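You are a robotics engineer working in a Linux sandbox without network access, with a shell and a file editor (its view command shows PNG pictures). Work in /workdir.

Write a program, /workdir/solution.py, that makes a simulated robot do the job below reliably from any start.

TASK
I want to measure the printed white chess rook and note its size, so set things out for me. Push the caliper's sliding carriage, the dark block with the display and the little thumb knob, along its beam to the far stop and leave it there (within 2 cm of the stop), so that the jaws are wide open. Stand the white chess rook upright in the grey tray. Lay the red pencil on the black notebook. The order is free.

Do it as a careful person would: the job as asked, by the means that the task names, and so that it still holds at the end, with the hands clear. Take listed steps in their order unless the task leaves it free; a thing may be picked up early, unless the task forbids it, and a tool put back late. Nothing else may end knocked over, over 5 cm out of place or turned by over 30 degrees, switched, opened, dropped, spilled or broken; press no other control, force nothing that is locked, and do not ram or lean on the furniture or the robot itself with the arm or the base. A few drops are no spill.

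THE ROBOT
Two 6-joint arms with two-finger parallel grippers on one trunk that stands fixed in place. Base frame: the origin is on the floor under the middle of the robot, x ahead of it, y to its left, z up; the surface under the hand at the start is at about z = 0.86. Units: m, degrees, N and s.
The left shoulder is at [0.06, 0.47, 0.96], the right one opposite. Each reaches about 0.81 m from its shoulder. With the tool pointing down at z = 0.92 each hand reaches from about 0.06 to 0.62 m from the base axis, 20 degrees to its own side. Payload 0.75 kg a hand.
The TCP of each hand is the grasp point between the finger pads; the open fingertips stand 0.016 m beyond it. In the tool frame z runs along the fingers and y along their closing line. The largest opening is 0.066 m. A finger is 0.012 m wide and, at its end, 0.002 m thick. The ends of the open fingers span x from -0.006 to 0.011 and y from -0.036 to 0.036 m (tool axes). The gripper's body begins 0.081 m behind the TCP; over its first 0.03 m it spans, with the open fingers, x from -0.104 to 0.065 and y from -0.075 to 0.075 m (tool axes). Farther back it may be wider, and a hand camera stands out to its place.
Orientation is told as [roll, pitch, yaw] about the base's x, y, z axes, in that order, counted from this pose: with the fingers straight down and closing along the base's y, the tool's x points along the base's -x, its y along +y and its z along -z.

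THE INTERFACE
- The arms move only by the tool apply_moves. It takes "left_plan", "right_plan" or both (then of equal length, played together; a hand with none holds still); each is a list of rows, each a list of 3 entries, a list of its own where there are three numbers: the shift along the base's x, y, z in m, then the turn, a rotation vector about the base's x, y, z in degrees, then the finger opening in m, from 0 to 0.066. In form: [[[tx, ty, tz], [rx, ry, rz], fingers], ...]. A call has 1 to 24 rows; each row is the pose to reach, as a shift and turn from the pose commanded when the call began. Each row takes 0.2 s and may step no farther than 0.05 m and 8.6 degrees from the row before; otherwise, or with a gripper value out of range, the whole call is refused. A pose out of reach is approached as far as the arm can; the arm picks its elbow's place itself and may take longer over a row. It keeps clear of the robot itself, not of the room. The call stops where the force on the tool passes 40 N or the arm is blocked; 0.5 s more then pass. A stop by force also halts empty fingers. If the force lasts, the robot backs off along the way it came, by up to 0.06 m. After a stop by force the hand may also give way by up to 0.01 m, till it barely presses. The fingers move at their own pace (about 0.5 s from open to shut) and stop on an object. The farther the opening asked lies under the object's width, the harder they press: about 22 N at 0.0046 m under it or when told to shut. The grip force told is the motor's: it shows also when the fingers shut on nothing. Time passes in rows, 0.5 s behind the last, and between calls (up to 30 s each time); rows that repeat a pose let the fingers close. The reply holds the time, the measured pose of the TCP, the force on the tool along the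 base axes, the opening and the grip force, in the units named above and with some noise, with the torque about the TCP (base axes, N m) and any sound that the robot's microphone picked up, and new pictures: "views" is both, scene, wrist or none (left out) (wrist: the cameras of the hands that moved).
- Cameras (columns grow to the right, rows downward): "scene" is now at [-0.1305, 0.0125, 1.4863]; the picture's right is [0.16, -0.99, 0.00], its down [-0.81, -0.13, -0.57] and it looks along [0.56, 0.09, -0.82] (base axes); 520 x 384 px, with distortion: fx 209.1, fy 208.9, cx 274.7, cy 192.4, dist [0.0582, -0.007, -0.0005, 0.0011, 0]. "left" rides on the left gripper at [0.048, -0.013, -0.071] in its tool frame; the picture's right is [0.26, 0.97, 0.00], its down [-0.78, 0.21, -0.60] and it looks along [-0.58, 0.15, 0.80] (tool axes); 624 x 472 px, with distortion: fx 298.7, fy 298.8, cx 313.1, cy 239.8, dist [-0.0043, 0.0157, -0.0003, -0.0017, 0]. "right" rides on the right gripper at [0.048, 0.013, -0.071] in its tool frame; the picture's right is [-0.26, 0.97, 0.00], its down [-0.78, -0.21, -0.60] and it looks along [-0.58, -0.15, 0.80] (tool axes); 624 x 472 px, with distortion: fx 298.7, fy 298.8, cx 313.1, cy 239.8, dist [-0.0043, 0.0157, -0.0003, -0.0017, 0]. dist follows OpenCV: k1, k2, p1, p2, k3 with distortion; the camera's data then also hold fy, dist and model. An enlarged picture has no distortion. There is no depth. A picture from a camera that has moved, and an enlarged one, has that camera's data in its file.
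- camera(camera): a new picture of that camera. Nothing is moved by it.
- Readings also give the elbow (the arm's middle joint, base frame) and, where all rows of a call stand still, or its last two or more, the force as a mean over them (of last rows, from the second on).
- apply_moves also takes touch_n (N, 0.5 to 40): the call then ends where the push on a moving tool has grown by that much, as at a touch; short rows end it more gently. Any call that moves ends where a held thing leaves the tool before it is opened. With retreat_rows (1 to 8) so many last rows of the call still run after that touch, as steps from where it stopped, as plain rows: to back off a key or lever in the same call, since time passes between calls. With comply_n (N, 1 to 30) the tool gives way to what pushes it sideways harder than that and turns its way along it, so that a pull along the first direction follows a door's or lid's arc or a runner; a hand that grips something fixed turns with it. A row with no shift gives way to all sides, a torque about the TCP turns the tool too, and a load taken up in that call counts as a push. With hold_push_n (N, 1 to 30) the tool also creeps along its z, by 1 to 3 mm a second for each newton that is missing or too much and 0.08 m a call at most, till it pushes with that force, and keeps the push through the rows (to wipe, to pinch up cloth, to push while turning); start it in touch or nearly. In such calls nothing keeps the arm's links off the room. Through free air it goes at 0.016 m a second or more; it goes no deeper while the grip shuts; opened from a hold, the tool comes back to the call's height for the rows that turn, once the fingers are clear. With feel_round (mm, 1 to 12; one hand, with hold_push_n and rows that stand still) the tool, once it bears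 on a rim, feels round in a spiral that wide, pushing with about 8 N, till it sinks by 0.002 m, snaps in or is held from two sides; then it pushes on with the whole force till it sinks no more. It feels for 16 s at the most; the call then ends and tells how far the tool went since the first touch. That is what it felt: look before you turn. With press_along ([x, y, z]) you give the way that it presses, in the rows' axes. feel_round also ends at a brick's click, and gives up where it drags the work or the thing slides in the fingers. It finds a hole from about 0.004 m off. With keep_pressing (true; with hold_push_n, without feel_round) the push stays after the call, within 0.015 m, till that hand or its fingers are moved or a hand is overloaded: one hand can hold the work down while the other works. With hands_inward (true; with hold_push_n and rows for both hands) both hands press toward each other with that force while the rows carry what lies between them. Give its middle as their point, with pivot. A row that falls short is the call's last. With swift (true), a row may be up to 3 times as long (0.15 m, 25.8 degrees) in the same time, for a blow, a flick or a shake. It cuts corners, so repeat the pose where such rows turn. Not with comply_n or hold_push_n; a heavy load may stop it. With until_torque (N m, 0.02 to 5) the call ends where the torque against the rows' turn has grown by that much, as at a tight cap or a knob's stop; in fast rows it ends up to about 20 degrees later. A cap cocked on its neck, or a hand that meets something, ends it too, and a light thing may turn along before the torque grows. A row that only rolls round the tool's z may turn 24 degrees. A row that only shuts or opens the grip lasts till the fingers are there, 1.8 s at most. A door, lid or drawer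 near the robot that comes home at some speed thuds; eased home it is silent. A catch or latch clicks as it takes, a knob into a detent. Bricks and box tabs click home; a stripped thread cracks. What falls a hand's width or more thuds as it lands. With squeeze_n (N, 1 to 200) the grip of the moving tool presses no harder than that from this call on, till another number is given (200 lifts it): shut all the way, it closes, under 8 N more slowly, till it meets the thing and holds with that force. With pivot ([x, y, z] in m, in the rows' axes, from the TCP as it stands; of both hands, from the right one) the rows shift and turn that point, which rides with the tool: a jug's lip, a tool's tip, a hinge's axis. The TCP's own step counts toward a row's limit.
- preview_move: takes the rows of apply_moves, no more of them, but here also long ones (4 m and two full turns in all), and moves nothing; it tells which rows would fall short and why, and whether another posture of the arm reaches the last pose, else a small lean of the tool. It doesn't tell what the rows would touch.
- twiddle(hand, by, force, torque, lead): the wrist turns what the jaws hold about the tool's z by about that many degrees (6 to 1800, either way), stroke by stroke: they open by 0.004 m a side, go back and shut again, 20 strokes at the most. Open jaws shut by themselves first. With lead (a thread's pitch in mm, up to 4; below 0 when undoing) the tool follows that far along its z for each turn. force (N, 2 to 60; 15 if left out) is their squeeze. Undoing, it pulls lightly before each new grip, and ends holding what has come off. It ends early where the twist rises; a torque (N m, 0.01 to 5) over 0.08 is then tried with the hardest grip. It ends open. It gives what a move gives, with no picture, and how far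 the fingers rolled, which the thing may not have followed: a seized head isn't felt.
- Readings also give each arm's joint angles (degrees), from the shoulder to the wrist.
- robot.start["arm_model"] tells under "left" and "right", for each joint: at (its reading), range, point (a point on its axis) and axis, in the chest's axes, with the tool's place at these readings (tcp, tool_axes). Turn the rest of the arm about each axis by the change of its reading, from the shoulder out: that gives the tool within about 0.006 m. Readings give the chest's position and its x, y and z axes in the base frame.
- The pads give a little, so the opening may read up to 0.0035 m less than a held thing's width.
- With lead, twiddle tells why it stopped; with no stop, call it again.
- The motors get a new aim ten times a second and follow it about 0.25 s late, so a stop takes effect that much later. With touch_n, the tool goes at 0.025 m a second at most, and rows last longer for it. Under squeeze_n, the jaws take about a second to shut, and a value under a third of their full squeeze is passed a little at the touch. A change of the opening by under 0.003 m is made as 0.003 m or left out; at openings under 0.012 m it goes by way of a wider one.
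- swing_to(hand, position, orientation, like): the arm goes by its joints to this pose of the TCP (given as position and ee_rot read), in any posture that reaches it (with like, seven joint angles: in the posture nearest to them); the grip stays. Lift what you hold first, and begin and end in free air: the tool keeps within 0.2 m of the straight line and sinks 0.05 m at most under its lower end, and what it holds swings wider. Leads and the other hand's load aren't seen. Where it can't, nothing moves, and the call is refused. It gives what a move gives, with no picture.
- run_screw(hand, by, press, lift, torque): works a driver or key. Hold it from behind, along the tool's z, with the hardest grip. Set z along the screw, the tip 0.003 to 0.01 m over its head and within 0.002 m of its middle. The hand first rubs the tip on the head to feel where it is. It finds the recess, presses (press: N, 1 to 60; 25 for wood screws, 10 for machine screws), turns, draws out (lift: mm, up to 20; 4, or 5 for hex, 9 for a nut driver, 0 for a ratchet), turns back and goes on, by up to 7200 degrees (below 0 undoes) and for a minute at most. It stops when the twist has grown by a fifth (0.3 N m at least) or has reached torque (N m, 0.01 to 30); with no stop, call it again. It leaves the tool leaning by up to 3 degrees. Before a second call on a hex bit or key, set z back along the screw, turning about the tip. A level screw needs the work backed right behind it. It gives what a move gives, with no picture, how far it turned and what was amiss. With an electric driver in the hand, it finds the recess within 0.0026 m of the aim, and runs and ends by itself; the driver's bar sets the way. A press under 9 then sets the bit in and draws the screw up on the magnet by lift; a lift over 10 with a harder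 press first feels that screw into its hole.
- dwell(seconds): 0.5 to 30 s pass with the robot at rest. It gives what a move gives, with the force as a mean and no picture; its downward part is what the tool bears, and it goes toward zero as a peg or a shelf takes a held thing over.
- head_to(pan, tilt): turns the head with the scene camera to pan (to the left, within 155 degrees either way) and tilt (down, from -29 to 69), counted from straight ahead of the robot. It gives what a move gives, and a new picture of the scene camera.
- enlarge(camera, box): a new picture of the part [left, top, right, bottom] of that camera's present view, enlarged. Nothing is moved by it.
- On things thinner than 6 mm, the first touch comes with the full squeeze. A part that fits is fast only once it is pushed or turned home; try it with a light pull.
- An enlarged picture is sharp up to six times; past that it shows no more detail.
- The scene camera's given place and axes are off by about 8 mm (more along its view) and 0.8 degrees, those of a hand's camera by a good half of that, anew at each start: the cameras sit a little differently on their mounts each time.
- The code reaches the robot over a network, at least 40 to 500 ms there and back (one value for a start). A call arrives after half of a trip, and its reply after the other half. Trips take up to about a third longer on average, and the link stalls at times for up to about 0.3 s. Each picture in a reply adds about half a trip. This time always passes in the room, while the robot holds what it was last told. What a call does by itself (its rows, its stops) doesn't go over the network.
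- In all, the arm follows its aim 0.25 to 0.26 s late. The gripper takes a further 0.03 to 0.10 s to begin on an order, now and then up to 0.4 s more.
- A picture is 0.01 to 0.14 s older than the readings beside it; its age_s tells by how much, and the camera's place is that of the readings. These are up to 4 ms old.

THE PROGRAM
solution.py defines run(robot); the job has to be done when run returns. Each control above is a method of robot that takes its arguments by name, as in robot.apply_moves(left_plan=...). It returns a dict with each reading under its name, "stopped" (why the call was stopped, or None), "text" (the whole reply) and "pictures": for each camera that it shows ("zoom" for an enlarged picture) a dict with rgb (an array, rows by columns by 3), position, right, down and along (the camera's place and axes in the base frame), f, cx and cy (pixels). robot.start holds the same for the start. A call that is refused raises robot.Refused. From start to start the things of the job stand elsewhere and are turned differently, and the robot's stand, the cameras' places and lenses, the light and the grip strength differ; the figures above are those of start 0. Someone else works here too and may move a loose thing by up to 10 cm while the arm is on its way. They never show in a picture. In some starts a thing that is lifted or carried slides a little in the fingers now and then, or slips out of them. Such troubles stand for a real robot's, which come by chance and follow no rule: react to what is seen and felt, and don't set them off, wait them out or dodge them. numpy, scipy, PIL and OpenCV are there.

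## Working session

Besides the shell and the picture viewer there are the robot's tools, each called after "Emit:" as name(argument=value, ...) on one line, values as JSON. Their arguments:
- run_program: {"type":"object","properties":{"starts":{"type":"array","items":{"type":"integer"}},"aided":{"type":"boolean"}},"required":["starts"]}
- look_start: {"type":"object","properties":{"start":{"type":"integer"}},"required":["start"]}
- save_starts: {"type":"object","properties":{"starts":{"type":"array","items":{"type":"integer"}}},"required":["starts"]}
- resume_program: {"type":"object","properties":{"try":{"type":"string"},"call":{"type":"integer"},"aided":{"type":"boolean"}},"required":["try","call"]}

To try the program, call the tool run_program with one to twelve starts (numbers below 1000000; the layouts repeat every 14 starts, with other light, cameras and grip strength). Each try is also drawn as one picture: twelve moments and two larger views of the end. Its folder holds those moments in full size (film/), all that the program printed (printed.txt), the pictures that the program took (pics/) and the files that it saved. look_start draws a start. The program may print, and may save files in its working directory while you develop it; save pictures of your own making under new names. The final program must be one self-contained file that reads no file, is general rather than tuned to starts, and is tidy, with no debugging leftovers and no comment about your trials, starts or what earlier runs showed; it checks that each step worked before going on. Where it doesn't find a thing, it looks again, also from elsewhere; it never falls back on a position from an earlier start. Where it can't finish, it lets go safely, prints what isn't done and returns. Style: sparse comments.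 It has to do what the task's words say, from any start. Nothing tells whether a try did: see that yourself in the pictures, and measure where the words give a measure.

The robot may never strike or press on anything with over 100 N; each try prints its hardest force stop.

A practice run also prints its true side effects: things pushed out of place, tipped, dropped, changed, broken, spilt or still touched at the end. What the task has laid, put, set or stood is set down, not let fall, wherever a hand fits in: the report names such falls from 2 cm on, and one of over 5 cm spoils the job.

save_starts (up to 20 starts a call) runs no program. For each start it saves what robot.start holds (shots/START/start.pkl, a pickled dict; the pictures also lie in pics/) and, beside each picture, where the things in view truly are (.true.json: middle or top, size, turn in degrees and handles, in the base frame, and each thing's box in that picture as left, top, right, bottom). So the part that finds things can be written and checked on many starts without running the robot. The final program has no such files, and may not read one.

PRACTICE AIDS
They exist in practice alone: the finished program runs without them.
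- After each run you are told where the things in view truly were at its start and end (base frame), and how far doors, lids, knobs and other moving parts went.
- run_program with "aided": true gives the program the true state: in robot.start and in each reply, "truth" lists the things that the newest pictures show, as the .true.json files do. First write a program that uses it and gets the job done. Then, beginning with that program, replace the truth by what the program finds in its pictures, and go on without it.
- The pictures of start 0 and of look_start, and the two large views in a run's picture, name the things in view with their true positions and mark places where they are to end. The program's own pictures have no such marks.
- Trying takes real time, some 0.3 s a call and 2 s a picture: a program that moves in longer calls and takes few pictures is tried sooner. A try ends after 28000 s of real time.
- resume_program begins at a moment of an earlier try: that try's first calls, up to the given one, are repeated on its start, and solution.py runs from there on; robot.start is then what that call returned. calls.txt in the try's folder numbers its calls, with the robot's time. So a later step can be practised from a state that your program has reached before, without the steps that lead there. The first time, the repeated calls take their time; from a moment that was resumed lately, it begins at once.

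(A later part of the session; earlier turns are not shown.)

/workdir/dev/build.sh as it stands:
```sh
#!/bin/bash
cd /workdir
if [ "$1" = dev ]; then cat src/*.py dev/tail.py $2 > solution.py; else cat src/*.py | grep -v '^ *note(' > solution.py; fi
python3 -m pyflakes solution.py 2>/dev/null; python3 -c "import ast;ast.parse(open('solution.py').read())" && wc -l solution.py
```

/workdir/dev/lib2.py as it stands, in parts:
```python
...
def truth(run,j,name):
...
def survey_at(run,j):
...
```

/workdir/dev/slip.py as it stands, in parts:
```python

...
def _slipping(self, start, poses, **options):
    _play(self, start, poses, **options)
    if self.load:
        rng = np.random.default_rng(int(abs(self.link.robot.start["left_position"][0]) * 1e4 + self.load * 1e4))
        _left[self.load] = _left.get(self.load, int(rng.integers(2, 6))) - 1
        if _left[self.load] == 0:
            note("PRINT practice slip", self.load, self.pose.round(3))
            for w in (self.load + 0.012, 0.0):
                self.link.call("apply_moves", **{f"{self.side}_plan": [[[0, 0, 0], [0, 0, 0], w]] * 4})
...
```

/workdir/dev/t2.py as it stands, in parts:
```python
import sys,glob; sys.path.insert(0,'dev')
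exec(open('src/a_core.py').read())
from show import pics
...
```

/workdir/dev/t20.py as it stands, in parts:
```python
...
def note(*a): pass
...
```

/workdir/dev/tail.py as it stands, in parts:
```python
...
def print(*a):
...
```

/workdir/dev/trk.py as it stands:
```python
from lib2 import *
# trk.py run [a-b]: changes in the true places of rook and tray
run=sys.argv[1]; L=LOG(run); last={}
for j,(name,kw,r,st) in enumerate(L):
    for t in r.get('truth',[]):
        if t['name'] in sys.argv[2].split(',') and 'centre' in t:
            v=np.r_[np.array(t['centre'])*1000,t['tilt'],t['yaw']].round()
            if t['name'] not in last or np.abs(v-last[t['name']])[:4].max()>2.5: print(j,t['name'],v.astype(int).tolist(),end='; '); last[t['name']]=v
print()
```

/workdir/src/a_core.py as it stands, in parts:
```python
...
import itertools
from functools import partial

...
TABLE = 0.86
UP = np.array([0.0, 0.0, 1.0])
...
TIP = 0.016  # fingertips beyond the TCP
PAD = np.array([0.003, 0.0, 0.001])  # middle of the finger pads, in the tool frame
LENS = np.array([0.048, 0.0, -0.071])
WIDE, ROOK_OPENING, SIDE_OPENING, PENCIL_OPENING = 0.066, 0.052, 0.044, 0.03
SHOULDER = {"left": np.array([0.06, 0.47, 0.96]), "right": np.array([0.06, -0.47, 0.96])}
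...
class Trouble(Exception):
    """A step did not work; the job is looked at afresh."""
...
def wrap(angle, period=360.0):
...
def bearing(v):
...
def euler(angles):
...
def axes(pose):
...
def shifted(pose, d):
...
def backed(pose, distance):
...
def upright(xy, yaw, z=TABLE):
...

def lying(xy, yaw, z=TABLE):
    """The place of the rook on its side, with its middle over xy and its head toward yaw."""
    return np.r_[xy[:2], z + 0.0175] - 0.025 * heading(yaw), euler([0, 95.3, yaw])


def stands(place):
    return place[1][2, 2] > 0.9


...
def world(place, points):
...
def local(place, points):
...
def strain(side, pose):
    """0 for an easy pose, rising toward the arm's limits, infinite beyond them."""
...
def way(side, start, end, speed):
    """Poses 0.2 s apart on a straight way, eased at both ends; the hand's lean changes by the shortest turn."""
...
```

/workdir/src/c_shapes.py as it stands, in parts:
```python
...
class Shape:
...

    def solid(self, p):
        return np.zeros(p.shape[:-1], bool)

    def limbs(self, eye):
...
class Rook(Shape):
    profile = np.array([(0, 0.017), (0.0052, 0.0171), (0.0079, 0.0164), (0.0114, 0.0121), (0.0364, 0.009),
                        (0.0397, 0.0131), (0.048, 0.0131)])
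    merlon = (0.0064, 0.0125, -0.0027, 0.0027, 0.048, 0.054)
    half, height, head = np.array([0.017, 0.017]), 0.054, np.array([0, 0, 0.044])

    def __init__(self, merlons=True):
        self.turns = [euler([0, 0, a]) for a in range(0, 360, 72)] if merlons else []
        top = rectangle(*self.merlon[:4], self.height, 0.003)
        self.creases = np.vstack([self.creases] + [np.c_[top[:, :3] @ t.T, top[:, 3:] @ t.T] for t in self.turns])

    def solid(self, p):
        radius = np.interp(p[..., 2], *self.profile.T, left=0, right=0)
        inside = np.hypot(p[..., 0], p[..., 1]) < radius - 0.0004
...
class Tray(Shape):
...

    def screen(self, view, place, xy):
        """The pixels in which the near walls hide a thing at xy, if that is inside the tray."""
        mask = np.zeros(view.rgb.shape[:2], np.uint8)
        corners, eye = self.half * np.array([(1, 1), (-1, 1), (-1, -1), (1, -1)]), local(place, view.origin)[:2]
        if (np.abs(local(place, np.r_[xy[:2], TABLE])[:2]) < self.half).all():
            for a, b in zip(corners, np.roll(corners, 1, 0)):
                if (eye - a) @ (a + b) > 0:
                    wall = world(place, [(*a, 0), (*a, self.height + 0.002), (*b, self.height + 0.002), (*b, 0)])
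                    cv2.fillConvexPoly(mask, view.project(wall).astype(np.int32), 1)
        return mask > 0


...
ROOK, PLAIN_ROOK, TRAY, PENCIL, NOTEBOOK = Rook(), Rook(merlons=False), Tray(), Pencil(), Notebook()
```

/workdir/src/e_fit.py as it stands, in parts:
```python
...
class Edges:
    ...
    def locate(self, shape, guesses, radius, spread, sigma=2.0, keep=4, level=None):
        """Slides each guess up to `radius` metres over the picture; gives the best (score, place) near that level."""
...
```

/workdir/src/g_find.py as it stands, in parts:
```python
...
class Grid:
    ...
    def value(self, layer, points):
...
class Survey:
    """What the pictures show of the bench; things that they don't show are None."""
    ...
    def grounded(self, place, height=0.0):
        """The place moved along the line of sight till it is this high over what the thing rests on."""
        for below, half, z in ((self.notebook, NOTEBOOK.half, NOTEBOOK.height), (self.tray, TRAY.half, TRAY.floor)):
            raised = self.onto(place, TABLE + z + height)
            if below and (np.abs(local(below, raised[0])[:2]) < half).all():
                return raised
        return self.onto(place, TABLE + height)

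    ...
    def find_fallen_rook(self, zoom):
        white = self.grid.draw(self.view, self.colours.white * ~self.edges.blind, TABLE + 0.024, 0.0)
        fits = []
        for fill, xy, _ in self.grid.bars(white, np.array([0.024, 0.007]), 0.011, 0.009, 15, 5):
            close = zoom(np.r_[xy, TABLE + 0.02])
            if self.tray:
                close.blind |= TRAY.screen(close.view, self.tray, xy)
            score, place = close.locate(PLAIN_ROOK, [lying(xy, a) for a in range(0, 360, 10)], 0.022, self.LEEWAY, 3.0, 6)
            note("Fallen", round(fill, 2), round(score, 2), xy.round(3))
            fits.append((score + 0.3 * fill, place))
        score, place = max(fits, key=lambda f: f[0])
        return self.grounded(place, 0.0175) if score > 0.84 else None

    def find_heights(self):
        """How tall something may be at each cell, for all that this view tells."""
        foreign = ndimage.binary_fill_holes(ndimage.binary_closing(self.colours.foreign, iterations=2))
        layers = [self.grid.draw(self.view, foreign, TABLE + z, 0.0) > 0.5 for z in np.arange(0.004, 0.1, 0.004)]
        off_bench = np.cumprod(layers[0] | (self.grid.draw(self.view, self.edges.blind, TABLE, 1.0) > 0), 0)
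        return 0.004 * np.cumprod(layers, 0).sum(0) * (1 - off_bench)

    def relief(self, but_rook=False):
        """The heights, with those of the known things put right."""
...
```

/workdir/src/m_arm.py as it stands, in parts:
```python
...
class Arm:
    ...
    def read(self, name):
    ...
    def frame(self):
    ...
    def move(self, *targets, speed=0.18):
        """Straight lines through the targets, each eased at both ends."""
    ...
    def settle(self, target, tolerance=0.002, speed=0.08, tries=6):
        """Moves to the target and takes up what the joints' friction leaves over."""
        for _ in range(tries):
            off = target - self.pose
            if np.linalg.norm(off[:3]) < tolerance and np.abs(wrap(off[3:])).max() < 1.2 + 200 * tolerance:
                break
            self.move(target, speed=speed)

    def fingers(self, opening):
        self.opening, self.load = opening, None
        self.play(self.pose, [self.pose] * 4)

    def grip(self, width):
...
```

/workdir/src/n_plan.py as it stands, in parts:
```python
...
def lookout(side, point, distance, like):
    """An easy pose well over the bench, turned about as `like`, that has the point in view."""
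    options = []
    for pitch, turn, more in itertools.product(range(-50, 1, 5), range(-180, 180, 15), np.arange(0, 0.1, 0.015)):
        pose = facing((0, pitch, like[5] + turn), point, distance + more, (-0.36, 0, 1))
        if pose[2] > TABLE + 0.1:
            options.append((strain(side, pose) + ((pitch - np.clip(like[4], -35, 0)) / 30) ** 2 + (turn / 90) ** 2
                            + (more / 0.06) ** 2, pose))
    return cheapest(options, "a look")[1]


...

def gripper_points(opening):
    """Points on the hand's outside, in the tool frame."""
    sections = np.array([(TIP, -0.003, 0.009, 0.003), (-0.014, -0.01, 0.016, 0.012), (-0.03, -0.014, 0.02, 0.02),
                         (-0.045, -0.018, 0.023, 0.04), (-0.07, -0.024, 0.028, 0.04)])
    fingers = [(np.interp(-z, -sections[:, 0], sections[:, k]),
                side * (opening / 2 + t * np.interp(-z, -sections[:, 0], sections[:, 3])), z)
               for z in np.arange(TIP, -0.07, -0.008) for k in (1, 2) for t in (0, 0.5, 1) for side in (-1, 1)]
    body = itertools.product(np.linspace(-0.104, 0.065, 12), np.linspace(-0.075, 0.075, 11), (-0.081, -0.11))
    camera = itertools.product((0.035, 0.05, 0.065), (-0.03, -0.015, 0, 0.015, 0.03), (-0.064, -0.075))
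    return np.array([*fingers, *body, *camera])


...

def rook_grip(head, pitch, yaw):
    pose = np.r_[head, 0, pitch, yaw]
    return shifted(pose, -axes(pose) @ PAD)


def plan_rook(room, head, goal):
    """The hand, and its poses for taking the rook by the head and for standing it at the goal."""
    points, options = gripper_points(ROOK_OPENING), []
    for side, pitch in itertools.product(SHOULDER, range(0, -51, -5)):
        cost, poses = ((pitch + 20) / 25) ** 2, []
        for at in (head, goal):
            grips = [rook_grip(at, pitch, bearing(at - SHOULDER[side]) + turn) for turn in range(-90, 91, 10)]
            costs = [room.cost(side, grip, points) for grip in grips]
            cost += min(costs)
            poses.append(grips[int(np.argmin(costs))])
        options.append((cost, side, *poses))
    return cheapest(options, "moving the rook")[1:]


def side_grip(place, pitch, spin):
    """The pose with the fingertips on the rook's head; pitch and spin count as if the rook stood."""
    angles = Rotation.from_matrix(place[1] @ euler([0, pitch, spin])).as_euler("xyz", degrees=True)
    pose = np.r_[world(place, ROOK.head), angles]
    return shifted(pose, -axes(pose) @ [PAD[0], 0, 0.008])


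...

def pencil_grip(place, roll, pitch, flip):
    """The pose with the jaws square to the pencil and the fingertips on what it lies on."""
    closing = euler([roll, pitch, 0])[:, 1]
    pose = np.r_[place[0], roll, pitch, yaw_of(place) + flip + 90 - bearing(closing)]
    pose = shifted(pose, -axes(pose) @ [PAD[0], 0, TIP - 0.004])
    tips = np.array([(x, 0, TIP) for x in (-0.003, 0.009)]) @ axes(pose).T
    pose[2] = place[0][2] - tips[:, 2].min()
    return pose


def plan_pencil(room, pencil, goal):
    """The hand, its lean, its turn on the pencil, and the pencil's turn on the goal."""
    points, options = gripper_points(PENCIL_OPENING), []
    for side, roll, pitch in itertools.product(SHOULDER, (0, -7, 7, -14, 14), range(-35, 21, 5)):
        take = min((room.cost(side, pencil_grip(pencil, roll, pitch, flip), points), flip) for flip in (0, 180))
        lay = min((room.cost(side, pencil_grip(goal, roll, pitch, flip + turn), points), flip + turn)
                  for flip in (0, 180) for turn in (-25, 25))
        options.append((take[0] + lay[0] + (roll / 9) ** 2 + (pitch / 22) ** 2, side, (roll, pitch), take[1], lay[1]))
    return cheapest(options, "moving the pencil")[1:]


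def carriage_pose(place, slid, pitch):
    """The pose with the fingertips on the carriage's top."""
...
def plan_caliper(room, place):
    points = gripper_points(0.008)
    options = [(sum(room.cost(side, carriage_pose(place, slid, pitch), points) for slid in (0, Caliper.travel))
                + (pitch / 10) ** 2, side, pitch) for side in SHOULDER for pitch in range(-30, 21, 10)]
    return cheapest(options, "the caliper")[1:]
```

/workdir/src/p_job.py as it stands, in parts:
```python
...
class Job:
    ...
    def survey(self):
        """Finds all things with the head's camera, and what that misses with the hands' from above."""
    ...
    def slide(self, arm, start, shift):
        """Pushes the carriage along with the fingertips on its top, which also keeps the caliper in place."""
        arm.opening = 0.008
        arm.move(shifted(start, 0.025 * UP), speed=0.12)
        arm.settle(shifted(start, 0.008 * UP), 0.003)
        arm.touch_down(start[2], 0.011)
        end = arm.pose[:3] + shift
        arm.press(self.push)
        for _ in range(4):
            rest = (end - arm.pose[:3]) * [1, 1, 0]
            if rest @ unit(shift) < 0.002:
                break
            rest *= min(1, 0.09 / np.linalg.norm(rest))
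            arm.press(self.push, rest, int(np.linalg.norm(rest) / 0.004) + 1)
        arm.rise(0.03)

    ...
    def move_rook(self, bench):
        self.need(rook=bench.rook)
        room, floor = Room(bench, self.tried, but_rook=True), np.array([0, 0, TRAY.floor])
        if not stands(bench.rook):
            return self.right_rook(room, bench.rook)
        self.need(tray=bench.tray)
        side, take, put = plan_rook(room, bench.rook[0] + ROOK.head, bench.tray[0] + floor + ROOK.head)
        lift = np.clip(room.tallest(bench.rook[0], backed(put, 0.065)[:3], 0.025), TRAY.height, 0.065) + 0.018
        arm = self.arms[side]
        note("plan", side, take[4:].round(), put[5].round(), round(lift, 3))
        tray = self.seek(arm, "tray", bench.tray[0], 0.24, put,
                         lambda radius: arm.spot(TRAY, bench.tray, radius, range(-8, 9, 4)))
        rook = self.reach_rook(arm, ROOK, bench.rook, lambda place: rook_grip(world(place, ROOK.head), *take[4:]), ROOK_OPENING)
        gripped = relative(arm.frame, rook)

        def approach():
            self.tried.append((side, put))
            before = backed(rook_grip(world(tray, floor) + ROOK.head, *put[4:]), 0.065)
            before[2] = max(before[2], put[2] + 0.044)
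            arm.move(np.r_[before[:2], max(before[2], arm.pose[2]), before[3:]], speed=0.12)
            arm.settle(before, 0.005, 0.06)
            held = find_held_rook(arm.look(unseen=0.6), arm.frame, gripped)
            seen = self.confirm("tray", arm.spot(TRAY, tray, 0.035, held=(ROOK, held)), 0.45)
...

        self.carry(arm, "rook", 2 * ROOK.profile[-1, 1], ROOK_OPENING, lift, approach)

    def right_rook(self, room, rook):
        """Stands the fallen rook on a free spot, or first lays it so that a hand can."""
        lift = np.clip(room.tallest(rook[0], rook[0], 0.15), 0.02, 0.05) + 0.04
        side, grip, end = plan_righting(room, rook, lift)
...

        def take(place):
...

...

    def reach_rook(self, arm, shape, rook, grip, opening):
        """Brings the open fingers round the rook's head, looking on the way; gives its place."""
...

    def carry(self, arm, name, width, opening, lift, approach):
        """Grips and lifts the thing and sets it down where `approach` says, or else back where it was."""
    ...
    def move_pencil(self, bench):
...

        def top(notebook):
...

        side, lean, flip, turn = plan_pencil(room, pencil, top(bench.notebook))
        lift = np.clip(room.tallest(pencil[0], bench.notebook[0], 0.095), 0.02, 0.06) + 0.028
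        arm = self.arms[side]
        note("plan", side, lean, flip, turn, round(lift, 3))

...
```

View /workdir/v/a.png

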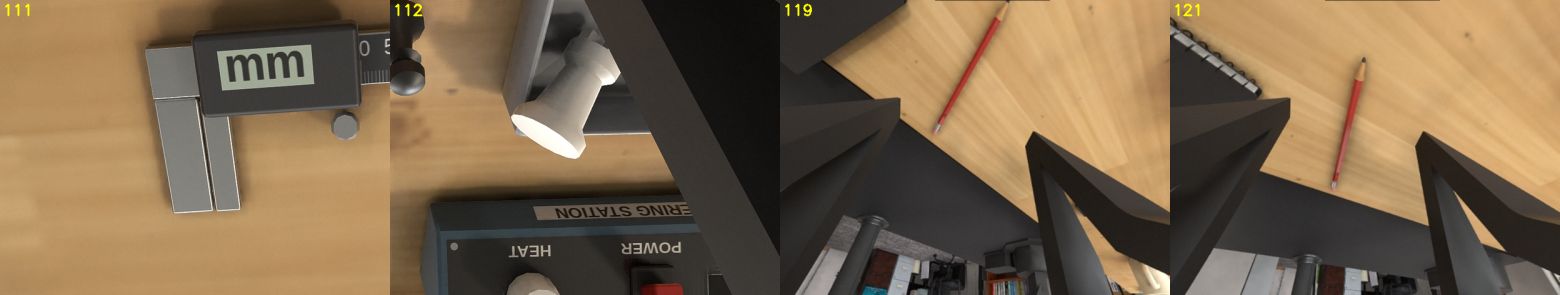

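```bash
cd /workdir && cp -r src /tmp/src_017 && python3 - <<'EOF'
def edit(p,*pairs):
    s=open(p).read()
    for a,b in pairs:
        if isinstance(a,tuple): i=s.index(a[0]); j=s.index(a[1],i); s=s[:i]+b+s[j:]
        else:
            assert s.count(a)==1,(p,a,s.count(a)); s=s.replace(a,b)
    open(p,'w').write(s)
open('dev/ed.py','w').write('''def edit(p,*pairs):
    s=open(p).read()
    for a,b in pairs:
        if isinstance(a,tuple): i=s.index(a[0]); j=s.index(a[1],i); s=s[:i]+b+s[j:]
        else:
            assert s.count(a)==1,(p,a,s.count(a)); s=s.replace(a,b)
    open(p,'w').write(s)
''')
edit('src/a_core.py',(("def lying(","def stands("),""),("from functools import partial","from functools import lru_cache, partial"))
edit('src/c_shapes.py',
('''    half, height, head = np.array([0.017, 0.017]), 0.054, np.array([0, 0, 0.044])
''','''    half, height, head, waist = np.array([0.017, 0.017]), 0.054, np.array([0, 0, 0.044]), np.array([0, 0, 0.026])
    flat, propped = 95.3, (64, 127)  # its tilt when it lies, and when it leans on the tray's wall
'''),
('''    def solid(self, p):
        radius = np.interp(p[..., 2], *self.profile.T, left=0, right=0)
''','''    def width(self, point):
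        return 2 * np.interp(point[2] - 0.004, *self.profile.T)

    def rest(self, turn):
        """How high its origin is over what it rests on, turned like this."""
        z, r = np.vstack([self.profile, (self.height, self.merlon[1])]).T
        return (r * np.hypot(*turn[:2, 2]) - z * turn[2, 2]).max()

    def tilted(self, xy, yaw, tilt):
        """Its place on the bench with its waist over xy and its head tilted toward yaw."""
        turn = euler([0, tilt, yaw])
        return np.r_[(xy[:2] - (turn @ self.waist)[:2]), TABLE + self.rest(turn)], turn

    def solid(self, p):
        radius = np.interp(p[..., 2], *self.profile.T, left=0, right=0)
'''),
('''    def screen(self, view, place, xy):''','''    def gap(self, p):
        """How far points are from its walls."""
        beside = np.abs((np.abs(p[..., :2]) - self.half + self.wall / 2).max(-1)) - self.wall / 2
        return np.maximum(beside, p[..., 2] - self.height)

    def screen(self, view, place, xy):'''))
edit('src/g_find.py',
(('''            if self.tray:
                close.blind''','''    def find_heights'''),'''            tilts = [ROOK.flat]
            if self.tray:
                close.blind |= TRAY.screen(close.view, self.tray, xy)
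                tilts += ROOK.propped if TRAY.gap(local(self.tray, np.r_[xy, TABLE])) < 0.04 else ()
            for tilt in tilts:
                guesses = [ROOK.tilted(xy, yaw, tilt) for yaw in range(0, 360, 10)]
                leeway = self.LEEWAY if tilt == ROOK.flat else self.LEEWAY[:3] + [5, 5, 8]
                score, place = close.locate(PLAIN_ROOK, guesses, 0.022, leeway, 3.0, 6)
                note("Fallen", tilt, round(fill, 2), round(score, 2), xy.round(3))
                fits.append((score + 0.3 * fill - 0.04 * (tilt != ROOK.flat), place))
        score, place = max(fits, key=lambda f: f[0])
        return self.grounded(place, ROOK.rest(place[1])) if score > 0.84 else None

'''),
('''        """The place moved along the line of sight till it is this high over what the thing rests on."""
''','''        """The place moved along the line of sight till it is this high over what the thing rests on."""
'''))
edit('src/m_arm.py',
('''            self.move(target, speed=speed)

''','''            self.move(target, speed=speed)
            short = self.pose[2] - target[2]
            if short > max(0.005, -off[2] - 0.002) and self.read("ft_force")[2] > 11:
                raise Trouble("something is in the way under the hand")

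'''))
edit('src/n_plan.py',
(("def gripper_points(","def rook_grip("),'''@lru_cache
def gripper_points(opening):
    """Points on the hand's outside, and in the space that the shutting fingers sweep, in the tool frame."""
    sections = np.array([(TIP, -0.003, 0.009, 0.003), (-0.014, -0.01, 0.016, 0.012), (-0.03, -0.014, 0.02, 0.02),
                         (-0.045, -0.018, 0.023, 0.04), (-0.07, -0.024, 0.028, 0.04)])
    fingers, swept = [], []
    for z in np.arange(TIP, -0.07, -0.008):
        back, front, thick = (np.interp(-z, -sections[:, 0], sections[:, k]) for k in (1, 2, 3))
        fingers += [(x, side * (opening / 2 + t * thick), z) for x in (back, front) for t in (0, 0.5, 1) for side in (-1, 1)]
        swept += itertools.product(np.linspace(back, front, 5), np.linspace(-1, 1, 15) * (opening / 2 + 0.002), [z])
    body = itertools.product(np.linspace(-0.104, 0.065, 12), np.linspace(-0.075, 0.075, 11), (-0.081, -0.11))
    camera = itertools.product((0.035, 0.05, 0.065), (-0.03, -0.015, 0, 0.015, 0.03), (-0.064, -0.075))
    return np.array([*fingers, *body, *camera]), np.array(swept)


class Room:
    """The free space over the bench, and the (hand, pose) pairs that have been tried in it."""

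    def __init__(self, survey, tried, but_rook=False):
        self.grid, self.tray, self.tried = survey.grid, survey.tray, tried
        self.heights = ndimage.maximum_filter(survey.relief(but_rook), 5)

    def cost(self, side, pose, opening):
        """How hard the pose and the way up from it are for the arm, and how near the hand comes to things."""
        effort = max(strain(side, pose), strain(side, shifted(pose, 0.055 * UP)))
        if not np.isfinite(effort):
            return effort
        hand, (outside, swept) = (pose[:3], axes(pose)), gripper_points(opening)
        if self.tray and np.linalg.norm(pose[:3] - self.tray[0]) < 0.14:
            gap = TRAY.gap(local(self.tray, world(hand, swept))).min()
            effort += (max(0, 0.008 - gap) / 0.003) ** 2 if gap > 0.001 else np.inf
        repeats = sum(arm == side and np.linalg.norm(old[:3] - pose[:3]) < 0.025 and np.abs(wrap(old - pose)[3:]).max() < 16
                      for arm, old in self.tried)
        p = world(hand, outside)
        margin = np.minimum(0.015, 0.25 * (TIP - outside[:, 2]))
        lack = TABLE + self.grid.value(self.heights, p) + margin - p[:, 2]
        return effort + 0.7 * repeats + (max(0, lack.max()) / 0.018) ** 2

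    def tallest(self, poses, half):
        """The greatest height under a rectangle, in tool axes, that is carried through these poses."""
        points = list(itertools.product(*(np.linspace(-h, h, int(h / 0.005) + 1) for h in half), [0]))
        return max(self.grid.value(self.heights, world((pose[:3], axes(pose)), points)).max() for pose in poses)


'''),
("    points, options = gripper_points(ROOK_OPENING), []\n","    options = []\n"),
("room.cost(side, grip, points) for grip in grips","room.cost(side, grip, ROOK_OPENING) for grip in grips"),
(("def side_grip(","def pencil_grip("),'''def side_grip(place, point, pitch, spin, aside=0.0):
    """The pose with the fingertips on this point of the rook; pitch and spin count as if the rook stood."""
    angles = Rotation.from_matrix(place[1] @ euler([0, pitch, spin])).as_euler("xyz", degrees=True)
    pose = np.r_[world(place, point), angles]
    return shifted(pose, -axes(pose) @ [PAD[0], aside, 0.008])


def plan_righting(room, rook, lift):
    """The hand, its side grip on the fallen rook, and a pose that stands it on a free spot, or lays it handier."""
    free = [np.array([x, y, TABLE]) for x in np.arange(0.29, 0.52, 0.045) for y in np.arange(-0.4, 0.4, 0.06)]
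    free = [spot for spot in free if room.tallest([np.r_[spot, 0, 0, 0]], (0.045, 0.045)) < 0.006]
    options = []
    for side in SHOULDER:
        def cost(place, point, pitch, lean=0, aside=0.0):
            pose = side_grip(place, point, pitch, lean + 180 * (pitch > 0), aside)
            return room.cost(side, pose, SIDE_OPENING) + (lean / 25) ** 2 + (aside / 0.01) ** 2

        spots = sorted(free, key=lambda s: np.linalg.norm(s - rook[0]) + 2 * max(0.48, np.linalg.norm(s - SHOULDER[side])))[:9]
        laid = [ROOK.tilted(spot, yaw, ROOK.flat) for spot in spots for yaw in range(0, 360, 20)]
        laid = [(4 + 2 * min(cost(place, ROOK.head, 57), cost(place, ROOK.head, -64)), place) for place in laid]
        for point, sign, slope in itertools.product((ROOK.head, ROOK.waist), (1, -1), (50, 57, 64, 80, 95, 110, 125, 140)):
            pitch, play = sign * slope, (SIDE_OPENING - ROOK.width(point)) / 2
            take, lean, aside = min((cost(rook, point, pitch, lean, aside), lean, aside)
                                    for lean in range(-40, 41, 10) for aside in np.linspace(-play, play, 5))
            if not np.isfinite(take):
                continue
            ends = [(more, side_grip(place, point, pitch, 180 * (pitch > 0))) for more, place in laid if more < 8]
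            slants = (0, 6, 12) if slope < 70 and point is ROOK.head else ()
            for spot, slant, yaw in itertools.product(spots, slants, range(0, 360, 20)):
                ends.append(((slant / 10) ** 2, side_grip(ROOK.tilted(spot, yaw, -slant * sign), point, pitch, 0)))
            options += [(take + more + room.cost(side, end, SIDE_OPENING) + (np.linalg.norm(end[:3] - rook[0]) / 0.25) ** 2,
                         side, (point, pitch, lean + 180 * (pitch > 0), aside), end) for more, end in ends]
    for total, side, grip, end in sorted(options, key=lambda option: option[0])[:200]:
        start, over = (np.r_[pose[:2], rook[0][2] + lift, pose[3:]] for pose in (side_grip(rook, *grip), end))
        if total + max(strain(side, pose) for pose in way(side, start, over, 0.2)) < 30:
            note("righting", round(total, 1))
            return side, grip, end
    raise Trouble("no hand can take up the fallen rook")


'''),
("    points, options = gripper_points(PENCIL_OPENING), []\n","    options = []\n"),
("pencil_grip(pencil, roll, pitch, flip), points)","pencil_grip(pencil, roll, pitch, flip), PENCIL_OPENING)"),
("flip + turn), points)","flip + turn), PENCIL_OPENING)"),
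("    points = gripper_points(0.008)\n",""),
("carriage_pose(place, slid, pitch), points)","carriage_pose(place, slid, pitch), PUSH_OPENING)"))
edit('src/a_core.py',("WIDE, ROOK_OPENING, SIDE_OPENING, PENCIL_OPENING = 0.066, 0.052, 0.044, 0.03","WIDE, ROOK_OPENING, SIDE_OPENING, PENCIL_OPENING, PUSH_OPENING = 0.066, 0.052, 0.044, 0.03, 0.008"))
edit('src/p_job.py',
("        arm.opening = 0.008\n","        arm.opening = PUSH_OPENING\n"),
("lift = np.clip(room.tallest(bench.rook[0], backed(put, 0.065)[:3], 0.025), TRAY.height, 0.065) + 0.018",
 "lift = np.clip(room.tallest(way(side, take, backed(put, 0.065), 0.05), (0.03, 0.03)), TRAY.height, 0.065) + 0.018"),
('self.carry(arm, "rook", 2 * ROOK.profile[-1, 1], ROOK_OPENING','self.carry(arm, "rook", ROOK.width(ROOK.head), ROOK_OPENING'),
(("        lift = np.clip(room.tallest(rook[0], rook[0], 0.15)","    def reach_rook"),'''        lift = np.clip(room.tallest([np.r_[rook[0], 0, 0, 0]], (0.15, 0.15)), 0.02, 0.05) + 0.04
        side, grip, end = plan_righting(room, rook, lift)
        arm, point = self.arms[side], grip[0]
        note("plan", side, grip, side_grip(rook, *grip).round(2).tolist(), end.round(2).tolist())

        def take(seen):
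            turn = euler([0, 0, np.clip(wrap(bearing(seen[1][:, 2]) - bearing(rook[1][:, 2])), -12, 12)]) @ rook[1]
            return side_grip((world(seen, point) - turn @ point, turn), *grip)

        self.reach_rook(arm, PLAIN_ROOK, rook, take, SIDE_OPENING)
        self.carry(arm, "rook", ROOK.width(point), SIDE_OPENING, lift, lambda: (end, max(0.03, arm.pose[2] - end[2])))

'''),
("        lift = np.clip(room.tallest(pencil[0], bench.notebook[0], 0.095), 0.02, 0.06) + 0.028\n",
'''        course = way(side, pencil_grip(pencil, *lean, flip), pencil_grip(top(bench.notebook), *lean, turn), 0.05)
        lift = np.clip(room.tallest(course, PENCIL.half + 0.02), 0.02, 0.06) + 0.028
'''))
EOF
dev/build.sh dev; cat > dev/t29.py <<'EOF'
from lib2 import *
np.set_printoptions(suppress=True,linewidth=200)
for run,j in [a.split(':') for a in sys.argv[1:]]:
    j=int(j); t0=time.time(); S=Survey(*survey_at(run,j)); T=truth(run,j,'chess rook'); TT=truth(run,j,'parts tray'); print()
    if not S.rook: print(run,j,'not found'); continue
    tt=upright(TT['centre'],TT['yaw']); flip=np.sign(tt[1][:,0]@S.tray[1][:,0])
    print(run,j,'tilt',round(tilt(S.rook[1])),T['tilt'],'rel',(local(S.tray,world(S.rook,[0,0,.024]))*1000).round(),(local(tt,np.array(T['centre']))*1000*[flip,flip,1]).round(),round(time.time()-t0))
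    if stands(S.rook): continue
    room=Room(S,[],True); t0=time.time()
    try:
        side,grip,end=plan_righting(room,S.rook,.08); P=side_grip(S.rook,*grip)
        print(side,grip,P.round(2),end.round(2),'gap',TRAY.gap(local(S.tray,world((P[:3],axes(P)),gripper_points(SIDE_OPENING)[1]))).min().round(4),round(time.time()-t0))
    except Trouble as e: print(e)
EOF
python3 dev/t29.py 017_start53:133 017_start53:157 017_start53:197 017_start54:90 017_start54:153 017_start57:79 017_start60:87 017_start60:155 | grep -v '^N '
```

```text
1437 solution.py
017_start53 133 tilt 95 95 rel [13. 18. 19.] [13. 16. 19.] 14
righting 7.9 left (array([0.   , 0.   , 0.026]), 125, 160, np.float64(-0.0112144)) [   0.62    0.2     0.89   22.56   27.49 -118.13] [  0.47   0.27   0.88   0.    29.7  100.  ] gap 0.0069 2
017_start53 157 tilt 95 95 rel [13. 18. 19.] [13. 18. 19.] 12
righting 8.8 left (array([0.   , 0.   , 0.026]), 125, 160, np.float64(-0.0112144)) [   0.64    0.2     0.89   22.58   27.54 -118.35] [  0.47   0.27   0.88   0.    29.7  100.  ] gap 0.0071 2
017_start53 197 tilt 95 95 rel [28.  6. 19.] [26.  4. 19.] 11
righting 12.4 left (array([0.   , 0.   , 0.026]), -140, -30, np.float64(-0.0056072)) [  0.67   0.19   0.88 -38.54 -36.98  77.  ] [  0.47   0.26   0.88   0.   -44.7  -80.  ] gap 0.0082 2
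017_start54 90 tilt 131 130 rel [ 27. -23.  33.] [ 29. -24.  29.] 12
righting 8.2 left (array([0.   , 0.   , 0.044]), 95, 170, np.float64(-0.004449999999999999)) [  0.57   0.     0.89   7.76 -35.68 -53.88] [  0.42   0.21   0.88   0.    -0.3  -60.  ] gap 0.0107 2
017_start54 153 tilt 131 130 rel [ 26. -23.  33.] [ 29. -24.  29.] 12
righting 8.2 left (array([0.   , 0.   , 0.044]), 95, 170, np.float64(-0.004449999999999999)) [  0.57   0.     0.89   7.87 -35.95 -54.27] [  0.42   0.21   0.88   0.    -0.3  -60.  ] gap 0.0107 2
017_start57 79 tilt 95 95 rel [-85.  40.  16.] [-84.  38.  15.] 12
righting 6.1 left (array([0.   , 0.   , 0.026]), -95, 0, np.float64(0.0112144)) [  0.39   0.21   0.88   0.     0.27 -56.75] [  0.34   0.2    0.88  -0.     0.3  -60.  ] gap 0.0071 2
017_start60 87 tilt 95 95 rel [  3. -10.  19.] [  5. -10.  19.] 12
righting 5.4 left (array([0.   , 0.   , 0.026]), -95, -10, np.float64(-0.0056072)) [ 0.45  0.07  0.89 -9.95  0.37 47.53] [   0.33    0.14    0.88    0.      0.3  -100.  ] gap 0.011 3
017_start60 155 tilt 95 95 rel [ 4. -9. 19.] [ 5. -8. 19.] 12
righting 5.3 left (array([0.   , 0.   , 0.026]), -95, -10, np.float64(-0.0056072)) [ 0.45  0.06  0.89 -9.96  0.25 47.51] [   0.33    0.14    0.88    0.      0.3  -100.  ] gap 0.0117 3
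```

```bash
cd /workdir && cat >> dev/slip.py <<'EOF'
Job.pencil_on_notebook = staticmethod(lambda b: True)
Job.TRIES = 7
EOF
sed -i 's/^    if self.load:$/    if self.load == ROOK.width(ROOK.head):/; s/self.load \* 1e4/262/' dev/slip.py && dev/build.sh dev dev/slip.py
```

```text
1455 solution.py
```

Emit:
run_program(starts=[53,54,57,60,61,62], aided=true)

```text
start 53: the program ran to its end; ended at 146 s after 70 calls; force stops 0; side effects: none; picture: runs/018_start53/film.png
truly, at the start (base frame, m): caliper slider middle [0.323, -0.159, 0.868], slid to 0.0 (shut 0.0, open 0.12); chess rook middle [0.418, 0.08, 0.884], turned 30.0 degrees; parts tray top [0.596, 0.196, 0.864], turned -168.0 degrees; pencil middle [0.3, 0.125, 0.864], turned 21.0 degrees; notebook middle [0.302, 0.375, 0.866], turned 50.0 degrees; caliper middle [0.34, -0.095, 0.862], turned 90.0 degrees; corner bracket middle [0.515, -0.08, 0.88], turned 106.0 degrees; soldering iron middle [0.591, 0.3, 0.899], turned -90.0 degrees; parts tray middle [0.596, 0.196, 0.874], turned -168.0 degrees; kit cup middle [0.545, 0.47, 0.888], turned 90.0 degrees; chess pawn middle [0.565, -0.035, 0.882], turned -55.0 degrees; soldering iron rest middle [0.625, 0.3, 0.883], turned -90.0 degrees; tinned lamp board middle [0.565, -0.15, 0.866], turned -86.0 degrees; bearing drawer middle [0.394, -0.005, 0.715], slid to 0.0 (shut 0.0, open 0.336); hand tool drawer middle [0.394, 0.485, 0.715], slid to 0.0 (shut 0.0, open 0.336); pasted sensor board middle [0.565, -0.25, 0.866], turned -96.0 degrees
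truly, at the end (base frame, m): caliper slider middle [0.323, -0.159, 0.868], slid to 0.0 (shut 0.0, open 0.12); chess rook middle [0.595, 0.196, 0.888], turned -44.0 degrees; parts tray top [0.597, 0.195, 0.864], turned -167.0 degrees; pencil middle [0.3, 0.125, 0.864], turned 21.0 degrees; notebook middle [0.302, 0.375, 0.866], turned 50.0 degrees; mug middle [0.35, -0.582, 0.907], turned 90.0 degrees
truly, parts that move: caliper slider slides from 0 (shut) to 120 (open) mm: 0 at the start, 0 to 0 on the way, 0 at the end; bearing drawer slides from 0 (shut) to 336 (open) mm: 0 at the start, 0 to 0 on the way, 0 at the end; hand tool drawer slides from 0 (shut) to 336 (open) mm: 0 at the start, 0 to 0 on the way, 0 at the end; soldering station power switch turns from 0 (shut) to 44 (open) degrees: -0 at the start, -0 to -0 on the way, -0 at the end; soldering station heat dial turns from 0 (shut) to 120 (open) degrees: 0 at the start, 0 to 0 on the way, 0 at the end
Looking again: the rook has left the fingers.
All done.

start 54: the program ran to its end; ended at 181 s after 75 calls; force stops 0; side effects: none; picture: runs/018_start54/film.png
truly, at the start (base frame, m): caliper slider middle [0.323, -0.209, 0.868], slid to 0.0 (shut 0.0, open 0.12); chess rook middle [0.403, -0.036, 0.884], turned 162.0 degrees; parts tray top [0.561, 0.02, 0.864], turned -1.0 degrees; pencil middle [0.301, 0.158, 0.864], turned 20.0 degrees; notebook middle [0.274, 0.361, 0.866], turned 166.0 degrees; caliper middle [0.34, -0.145, 0.862], turned 90.0 degrees; parts tray middle [0.561, 0.02, 0.874], turned -1.0 degrees; corner bracket middle [0.515, -0.13, 0.88], turned 106.0 degrees; soldering iron middle [0.591, 0.25, 0.899], turned -90.0 degrees; chess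 pawn middle [0.565, -0.085, 0.882], turned -55.0 degrees; soldering iron rest middle [0.625, 0.25, 0.883], turned -90.0 degrees; kit cup middle [0.545, 0.42, 0.888], turned 90.0 degrees; tinned lamp board middle [0.565, -0.2, 0.866], turned -86.0 degrees; bearing drawer middle [0.394, -0.055, 0.715], slid to 0.0 (shut 0.0, open 0.336); pasted sensor board middle [0.565, -0.3, 0.866], turned -96.0 degrees; soldering station power switch middle [0.717, 0.057, 0.913], turned to -0.0 degrees (shut 0.0, open 44.0)
truly, at the end (base frame, m): caliper slider middle [0.323, -0.209, 0.868], slid to 0.0 (shut 0.0, open 0.12); chess rook middle [0.564, 0.019, 0.888], turned 140.0 degrees; parts tray top [0.561, 0.02, 0.864], turned -1.0 degrees; pencil middle [0.301, 0.158, 0.864], turned 20.0 degrees; notebook middle [0.274, 0.361, 0.866], turned 166.0 degrees; mug middle [0.35, -0.632, 0.907], turned 90.0 degrees; screw cup middle [0.545, 0.63, 0.89], turned 90.0 degrees
truly, parts that move: caliper slider slides from 0 (shut) to 120 (open) mm: 0 at the start, 0 to 0 on the way, 0 at the end; bearing drawer slides from 0 (shut) to 336 (open) mm: 0 at the start, 0 to 0 on the way, 0 at the end; soldering station power switch turns from 0 (shut) to 44 (open) degrees: -0 at the start, -0 to -0 on the way, -0 at the end; soldering station heat dial turns from 0 (shut) to 120 (open) degrees: 0 at the start, 0 to 0 on the way, 0 at the end
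Looking again: the rook has left the fingers.
All done.

start 57: the program ran to its end; ended at 983 s after 579 calls; force stops 0; side effects: bench rook tipped; bench rook was dropped, not set down; picture: runs/018_start57/film.png
truly, at the start (base frame, m): caliper slider middle [0.323, -0.209, 0.868], slid to 0.0 (shut 0.0, open 0.12); chess rook middle [0.545, -0.023, 0.884], turned 47.0 degrees; parts tray top [0.49, 0.173, 0.864], turned 1.0 degrees; pencil middle [0.34, 0.063, 0.864], turned -68.0 degrees; notebook middle [0.341, 0.45, 0.866], turned -140.0 degrees; caliper middle [0.34, -0.145, 0.862], turned 90.0 degrees; corner bracket middle [0.515, -0.13, 0.88], turned 106.0 degrees; chess pawn middle [0.565, -0.085, 0.882], turned -55.0 degrees; parts tray middle [0.49, 0.173, 0.874], turned 1.0 degrees; bearing drawer middle [0.394, -0.055, 0.715], slid to 0.0 (shut 0.0, open 0.336); tinned lamp board middle [0.565, -0.2, 0.866], turned -86.0 degrees; pasted sensor board middle [0.565, -0.3, 0.866], turned -96.0 degrees; soldering iron middle [0.591, 0.25, 0.899], turned -90.0 degrees; kit cup middle [0.545, 0.42, 0.888], turned 90.0 degrees; soldering iron rest middle [0.625, 0.25, 0.883], turned -90.0 degrees
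truly, at the end (base frame, m): caliper slider middle [0.323, -0.209, 0.868], slid to 0.0 (shut 0.0, open 0.12); chess rook middle [0.417, 0.093, 0.884], turned 65.0 degrees; parts tray top [0.49, 0.173, 0.864], turned 1.0 degrees; pencil middle [0.34, 0.063, 0.864], turned -68.0 degrees; notebook middle [0.341, 0.45, 0.866], turned -140.0 degrees; mug middle [0.35, -0.632, 0.907], turned 90.0 degrees
truly, parts that move: caliper slider slides from 0 (shut) to 120 (open) mm: 0 at the start, 0 to 0 on the way, 0 at the end; bearing drawer slides from 0 (shut) to 336 (open) mm: 0 at the start, 0 to 0 on the way, 0 at the end; soldering station power switch turns from 0 (shut) to 44 (open) degrees: -0 at the start, -0 to -0 on the way, -0 at the end; soldering station heat dial turns from 0 (shut) to 120 (open) degrees: 0 at the start, 0 to 0 on the way, 0 at the end; reflow plate power switch turns from 0 (shut) to 44 (open) degrees: -0 at the start, -0 to -0 on the way, -0 at the end
Looking again: the rook has left the fingers.
Looking again: the rook is not in sight.
Looking again: the rook is not in sight.
Looking again: the rook is not in sight.
Looking again: the rook is not in sight.
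Looking again: the rook is not in sight.
Looking again: the rook is not in sight.
Not done: the rook does not stand in the tray.

start 60: the program ran to its end; ended at 318 s after 157 calls; force stops 0; side effects: none; picture: runs/018_start60/film.png
truly, at the start (base frame, m): caliper slider middle [0.323, -0.209, 0.868], slid to 0.0 (shut 0.0, open 0.12); chess rook middle [0.457, -0.068, 0.884], turned 163.0 degrees; parts tray top [0.434, 0.061, 0.864], turned -106.0 degrees; pencil middle [0.439, 0.184, 0.864], turned 170.0 degrees; notebook middle [0.384, 0.457, 0.866], turned 4.0 degrees; caliper middle [0.34, -0.145, 0.862], turned 90.0 degrees; parts tray middle [0.434, 0.061, 0.874], turned -106.0 degrees; kit cup middle [0.545, 0.42, 0.888], turned 90.0 degrees; soldering iron middle [0.591, 0.25, 0.899], turned -90.0 degrees; corner bracket middle [0.515, -0.13, 0.88], turned 106.0 degrees; soldering iron rest middle [0.625, 0.25, 0.883], turned -90.0 degrees; chess pawn middle [0.565, -0.085, 0.882], turned -55.0 degrees; nut cup middle [0.545, 0.53, 0.89], turned 90.0 degrees; tinned lamp board middle [0.565, -0.2, 0.866], turned -86.0 degrees; hand tool drawer middle [0.394, 0.435, 0.715], slid to 0.0 (shut 0.0, open 0.336); bearing drawer middle [0.394, -0.055, 0.715], slid to 0.0 (shut 0.0, open 0.336)
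truly, at the end (base frame, m): caliper slider middle [0.323, -0.209, 0.868], slid to 0.0 (shut 0.0, open 0.12); chess rook middle [0.437, 0.057, 0.888], turned -140.0 degrees; parts tray top [0.434, 0.061, 0.864], turned -105.0 degrees; pencil middle [0.439, 0.184, 0.864], turned 170.0 degrees; notebook middle [0.384, 0.457, 0.866], turned 4.0 degrees; mug middle [0.35, -0.632, 0.907], turned 90.0 degrees
truly, parts that move: caliper slider slides from 0 (shut) to 120 (open) mm: 0 at the start, 0 to 0 on the way, 0 at the end; hand tool drawer slides from 0 (shut) to 336 (open) mm: 0 at the start, 0 to 0 on the way, 0 at the end; bearing drawer slides from 0 (shut) to 336 (open) mm: 0 at the start, 0 to 0 on the way, 0 at the end; soldering station heat dial turns from 0 (shut) to 120 (open) degrees: 0 at the start, 0 to 0 on the way, 0 at the end; soldering station power switch turns from 0 (shut) to 44 (open) degrees: -0 at the start, -0 to -0 on the way, -0 at the end
Looking again: the rook has left the fingers.
All done.

start 61: the program ran to its end; ended at 947 s after 604 calls; force stops 42, the hardest at 40 N; side effects: bench rook tipped; bench rook was dropped, not set down; picture: runs/018_start61/film.png
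truly, at the start (base frame, m): caliper slider middle [0.323, -0.209, 0.868], slid to 0.0 (shut 0.0, open 0.12); chess rook middle [0.407, -0.031, 0.884], turned -48.0 degrees; parts tray top [0.582, 0.075, 0.864], turned -99.0 degrees; pencil middle [0.423, 0.145, 0.864], turned -63.0 degrees; notebook middle [0.379, 0.492, 0.866], turned 176.0 degrees; caliper middle [0.34, -0.145, 0.862], turned 90.0 degrees; corner bracket middle [0.515, -0.13, 0.88], turned 106.0 degrees; soldering iron middle [0.591, 0.25, 0.899], turned -90.0 degrees; parts tray middle [0.582, 0.075, 0.874], turned -99.0 degrees; kit cup middle [0.545, 0.42, 0.888], turned 90.0 degrees; soldering iron rest middle [0.625, 0.25, 0.883], turned -90.0 degrees; chess pawn middle [0.565, -0.085, 0.882], turned -55.0 degrees; bearing drawer middle [0.394, -0.055, 0.715], slid to 0.0 (shut 0.0, open 0.336); tinned lamp board middle [0.565, -0.2, 0.866], turned -86.0 degrees; pasted sensor board middle [0.565, -0.3, 0.866], turned -96.0 degrees; nut cup middle [0.545, 0.53, 0.89], turned 90.0 degrees
truly, at the end (base frame, m): caliper slider middle [0.323, -0.209, 0.868], slid to 0.0 (shut 0.0, open 0.12); chess rook middle [0.552, 0.239, 0.881], turned -70.0 degrees; parts tray top [0.582, 0.075, 0.864], turned -99.0 degrees; pencil middle [0.423, 0.145, 0.864], turned -63.0 degrees; notebook middle [0.379, 0.492, 0.866], turned 176.0 degrees; mug middle [0.35, -0.632, 0.907], turned 90.0 degrees; screw cup middle [0.545, 0.63, 0.89], turned 90.0 degrees
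truly, parts that move: caliper slider slides from 0 (shut) to 120 (open) mm: 0 at the start, 0 to 0 on the way, 0 at the end; bearing drawer slides from 0 (shut) to 336 (open) mm: 0 at the start, 0 to 0 on the way, 0 at the end; soldering station power switch turns from 0 (shut) to 44 (open) degrees: -0 at the start, -0 to -0 on the way, -0 at the end; soldering station heat dial turns from 0 (shut) to 120 (open) degrees: 0 at the start, 0 to 0 on the way, 0 at the end
ce on the tool passed its limit at 40 N (the readings are from after the stop); the commanded pose is now the measured one.
While withdrawing, the right arm was stopped: stopped in row 2 (right hand): the force on the tool passed its limit at 40 N (the readings are from after the stop); the commanded pose is now the measured one.
While withdrawing, the right arm was stopped: stopped in row 2 (right hand): the force on the tool passed its limit at 40 N (the readings are from after the stop); the commanded pose is now the measured one.
While withdrawing, the right arm was stopped: stopped in row 2 (right hand): the force on the tool passed its limit at 40 N (the readings are from after the stop); the commanded pose is now the measured one.
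While withdrawing, the right arm was stopped: stopped in row 2 (right hand): the force on the tool passed its limit at 40 N (the readings are from after the stop); the commanded pose is now the measured one.
While withdrawing, the right arm was stopped: stopped in row 2 (right hand): the force on the tool passed its limit at 40 N (the readings are from after the stop); the commanded pose is now the measured one.
Looking again: the rook is not in sight.
While withdrawing, the right arm was stopped: stopped in row 5 (right hand): the force on the tool passed its limit at 40 N (the readings are from after the stop); the commanded pose is now the measured one.
While withdrawing, the right arm was stopped: stopped in row 2 (right hand): the force on the tool passed its limit at 40 N (the readings are from after the stop); the commanded pose is now the measured one.
While withdrawing, the right arm was stopped: stopped in row 2 (right hand): the force on the tool passed its limit at 40 N (the readings are from after the stop); the commanded pose is now the measured one.
While withdrawing, the right arm was stopped: stopped in row 2 (right hand): the force on the tool passed its limit at 40 N (the readings are from after the stop); the commanded pose is now the measured one.
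While withdrawing, the right arm was stopped: stopped in row 2 (right hand): the force on the tool passed its limit at 40 N (the readings are from after the stop); the commanded pose is now the measured one.
While withdrawing, the right arm was stopped: stopped in row 2 (right hand): the force on the tool passed its limit at 40 N (the readings are from after the stop); the commanded pose is now the measured one.
Not done: the rook does not stand in the tray.

start 62: the program ran to its end; ended at 172 s after 80 calls; force stops 0; side effects: none; picture: runs/018_start62/film.png
truly, at the start (base frame, m): caliper slider middle [0.323, -0.159, 0.868], slid to 0.0 (shut 0.0, open 0.12); chess rook middle [0.434, -0.019, 0.884], turned -172.0 degrees; parts tray top [0.46, 0.059, 0.864], turned 0.0 degrees; pencil middle [0.39, 0.168, 0.864], turned -16.0 degrees; notebook middle [0.332, 0.362, 0.866], turned -66.0 degrees; caliper middle [0.34, -0.095, 0.862], turned 90.0 degrees; parts tray middle [0.46, 0.059, 0.874], turned 0.0 degrees; corner bracket middle [0.515, -0.08, 0.88], turned 106.0 degrees; soldering iron middle [0.591, 0.3, 0.899], turned -90.0 degrees; chess pawn middle [0.565, -0.035, 0.882], turned -55.0 degrees; soldering iron rest middle [0.625, 0.3, 0.883], turned -90.0 degrees; kit cup middle [0.545, 0.47, 0.888], turned 90.0 degrees; tinned lamp board middle [0.565, -0.15, 0.866], turned -86.0 degrees; bearing drawer middle [0.394, -0.005, 0.715], slid to 0.0 (shut 0.0, open 0.336); pasted sensor board middle [0.565, -0.25, 0.866], turned -96.0 degrees; soldering station power switch middle [0.717, 0.107, 0.913], turned to -0.0 degrees (shut 0.0, open 44.0)
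truly, at the end (base frame, m): caliper slider middle [0.323, -0.159, 0.868], slid to 0.0 (shut 0.0, open 0.12); chess rook middle [0.454, 0.057, 0.888], turned -136.0 degrees; parts tray top [0.46, 0.059, 0.864], turned 0.0 degrees; pencil middle [0.39, 0.168, 0.864], turned -16.0 degrees; notebook middle [0.332, 0.362, 0.866], turned -66.0 degrees; mug middle [0.35, -0.582, 0.907], turned 90.0 degrees
truly, parts that move: caliper slider slides from 0 (shut) to 120 (open) mm: 0 at the start, 0 to 0 on the way, 0 at the end; bearing drawer slides from 0 (shut) to 336 (open) mm: 0 at the start, 0 to 0 on the way, 0 at the end; soldering station power switch turns from 0 (shut) to 44 (open) degrees: -0 at the start, -0 to -0 on the way, -0 at the end; soldering station heat dial turns from 0 (shut) to 120 (open) degrees: 0 at the start, 0 to 0 on the way, 0 at the end; reflow plate power switch turns from 0 (shut) to 44 (open) degrees: -0 at the start, -0 to -0 on the way, -0 at the end
Looking again: the rook has left the fingers.
All done.
```

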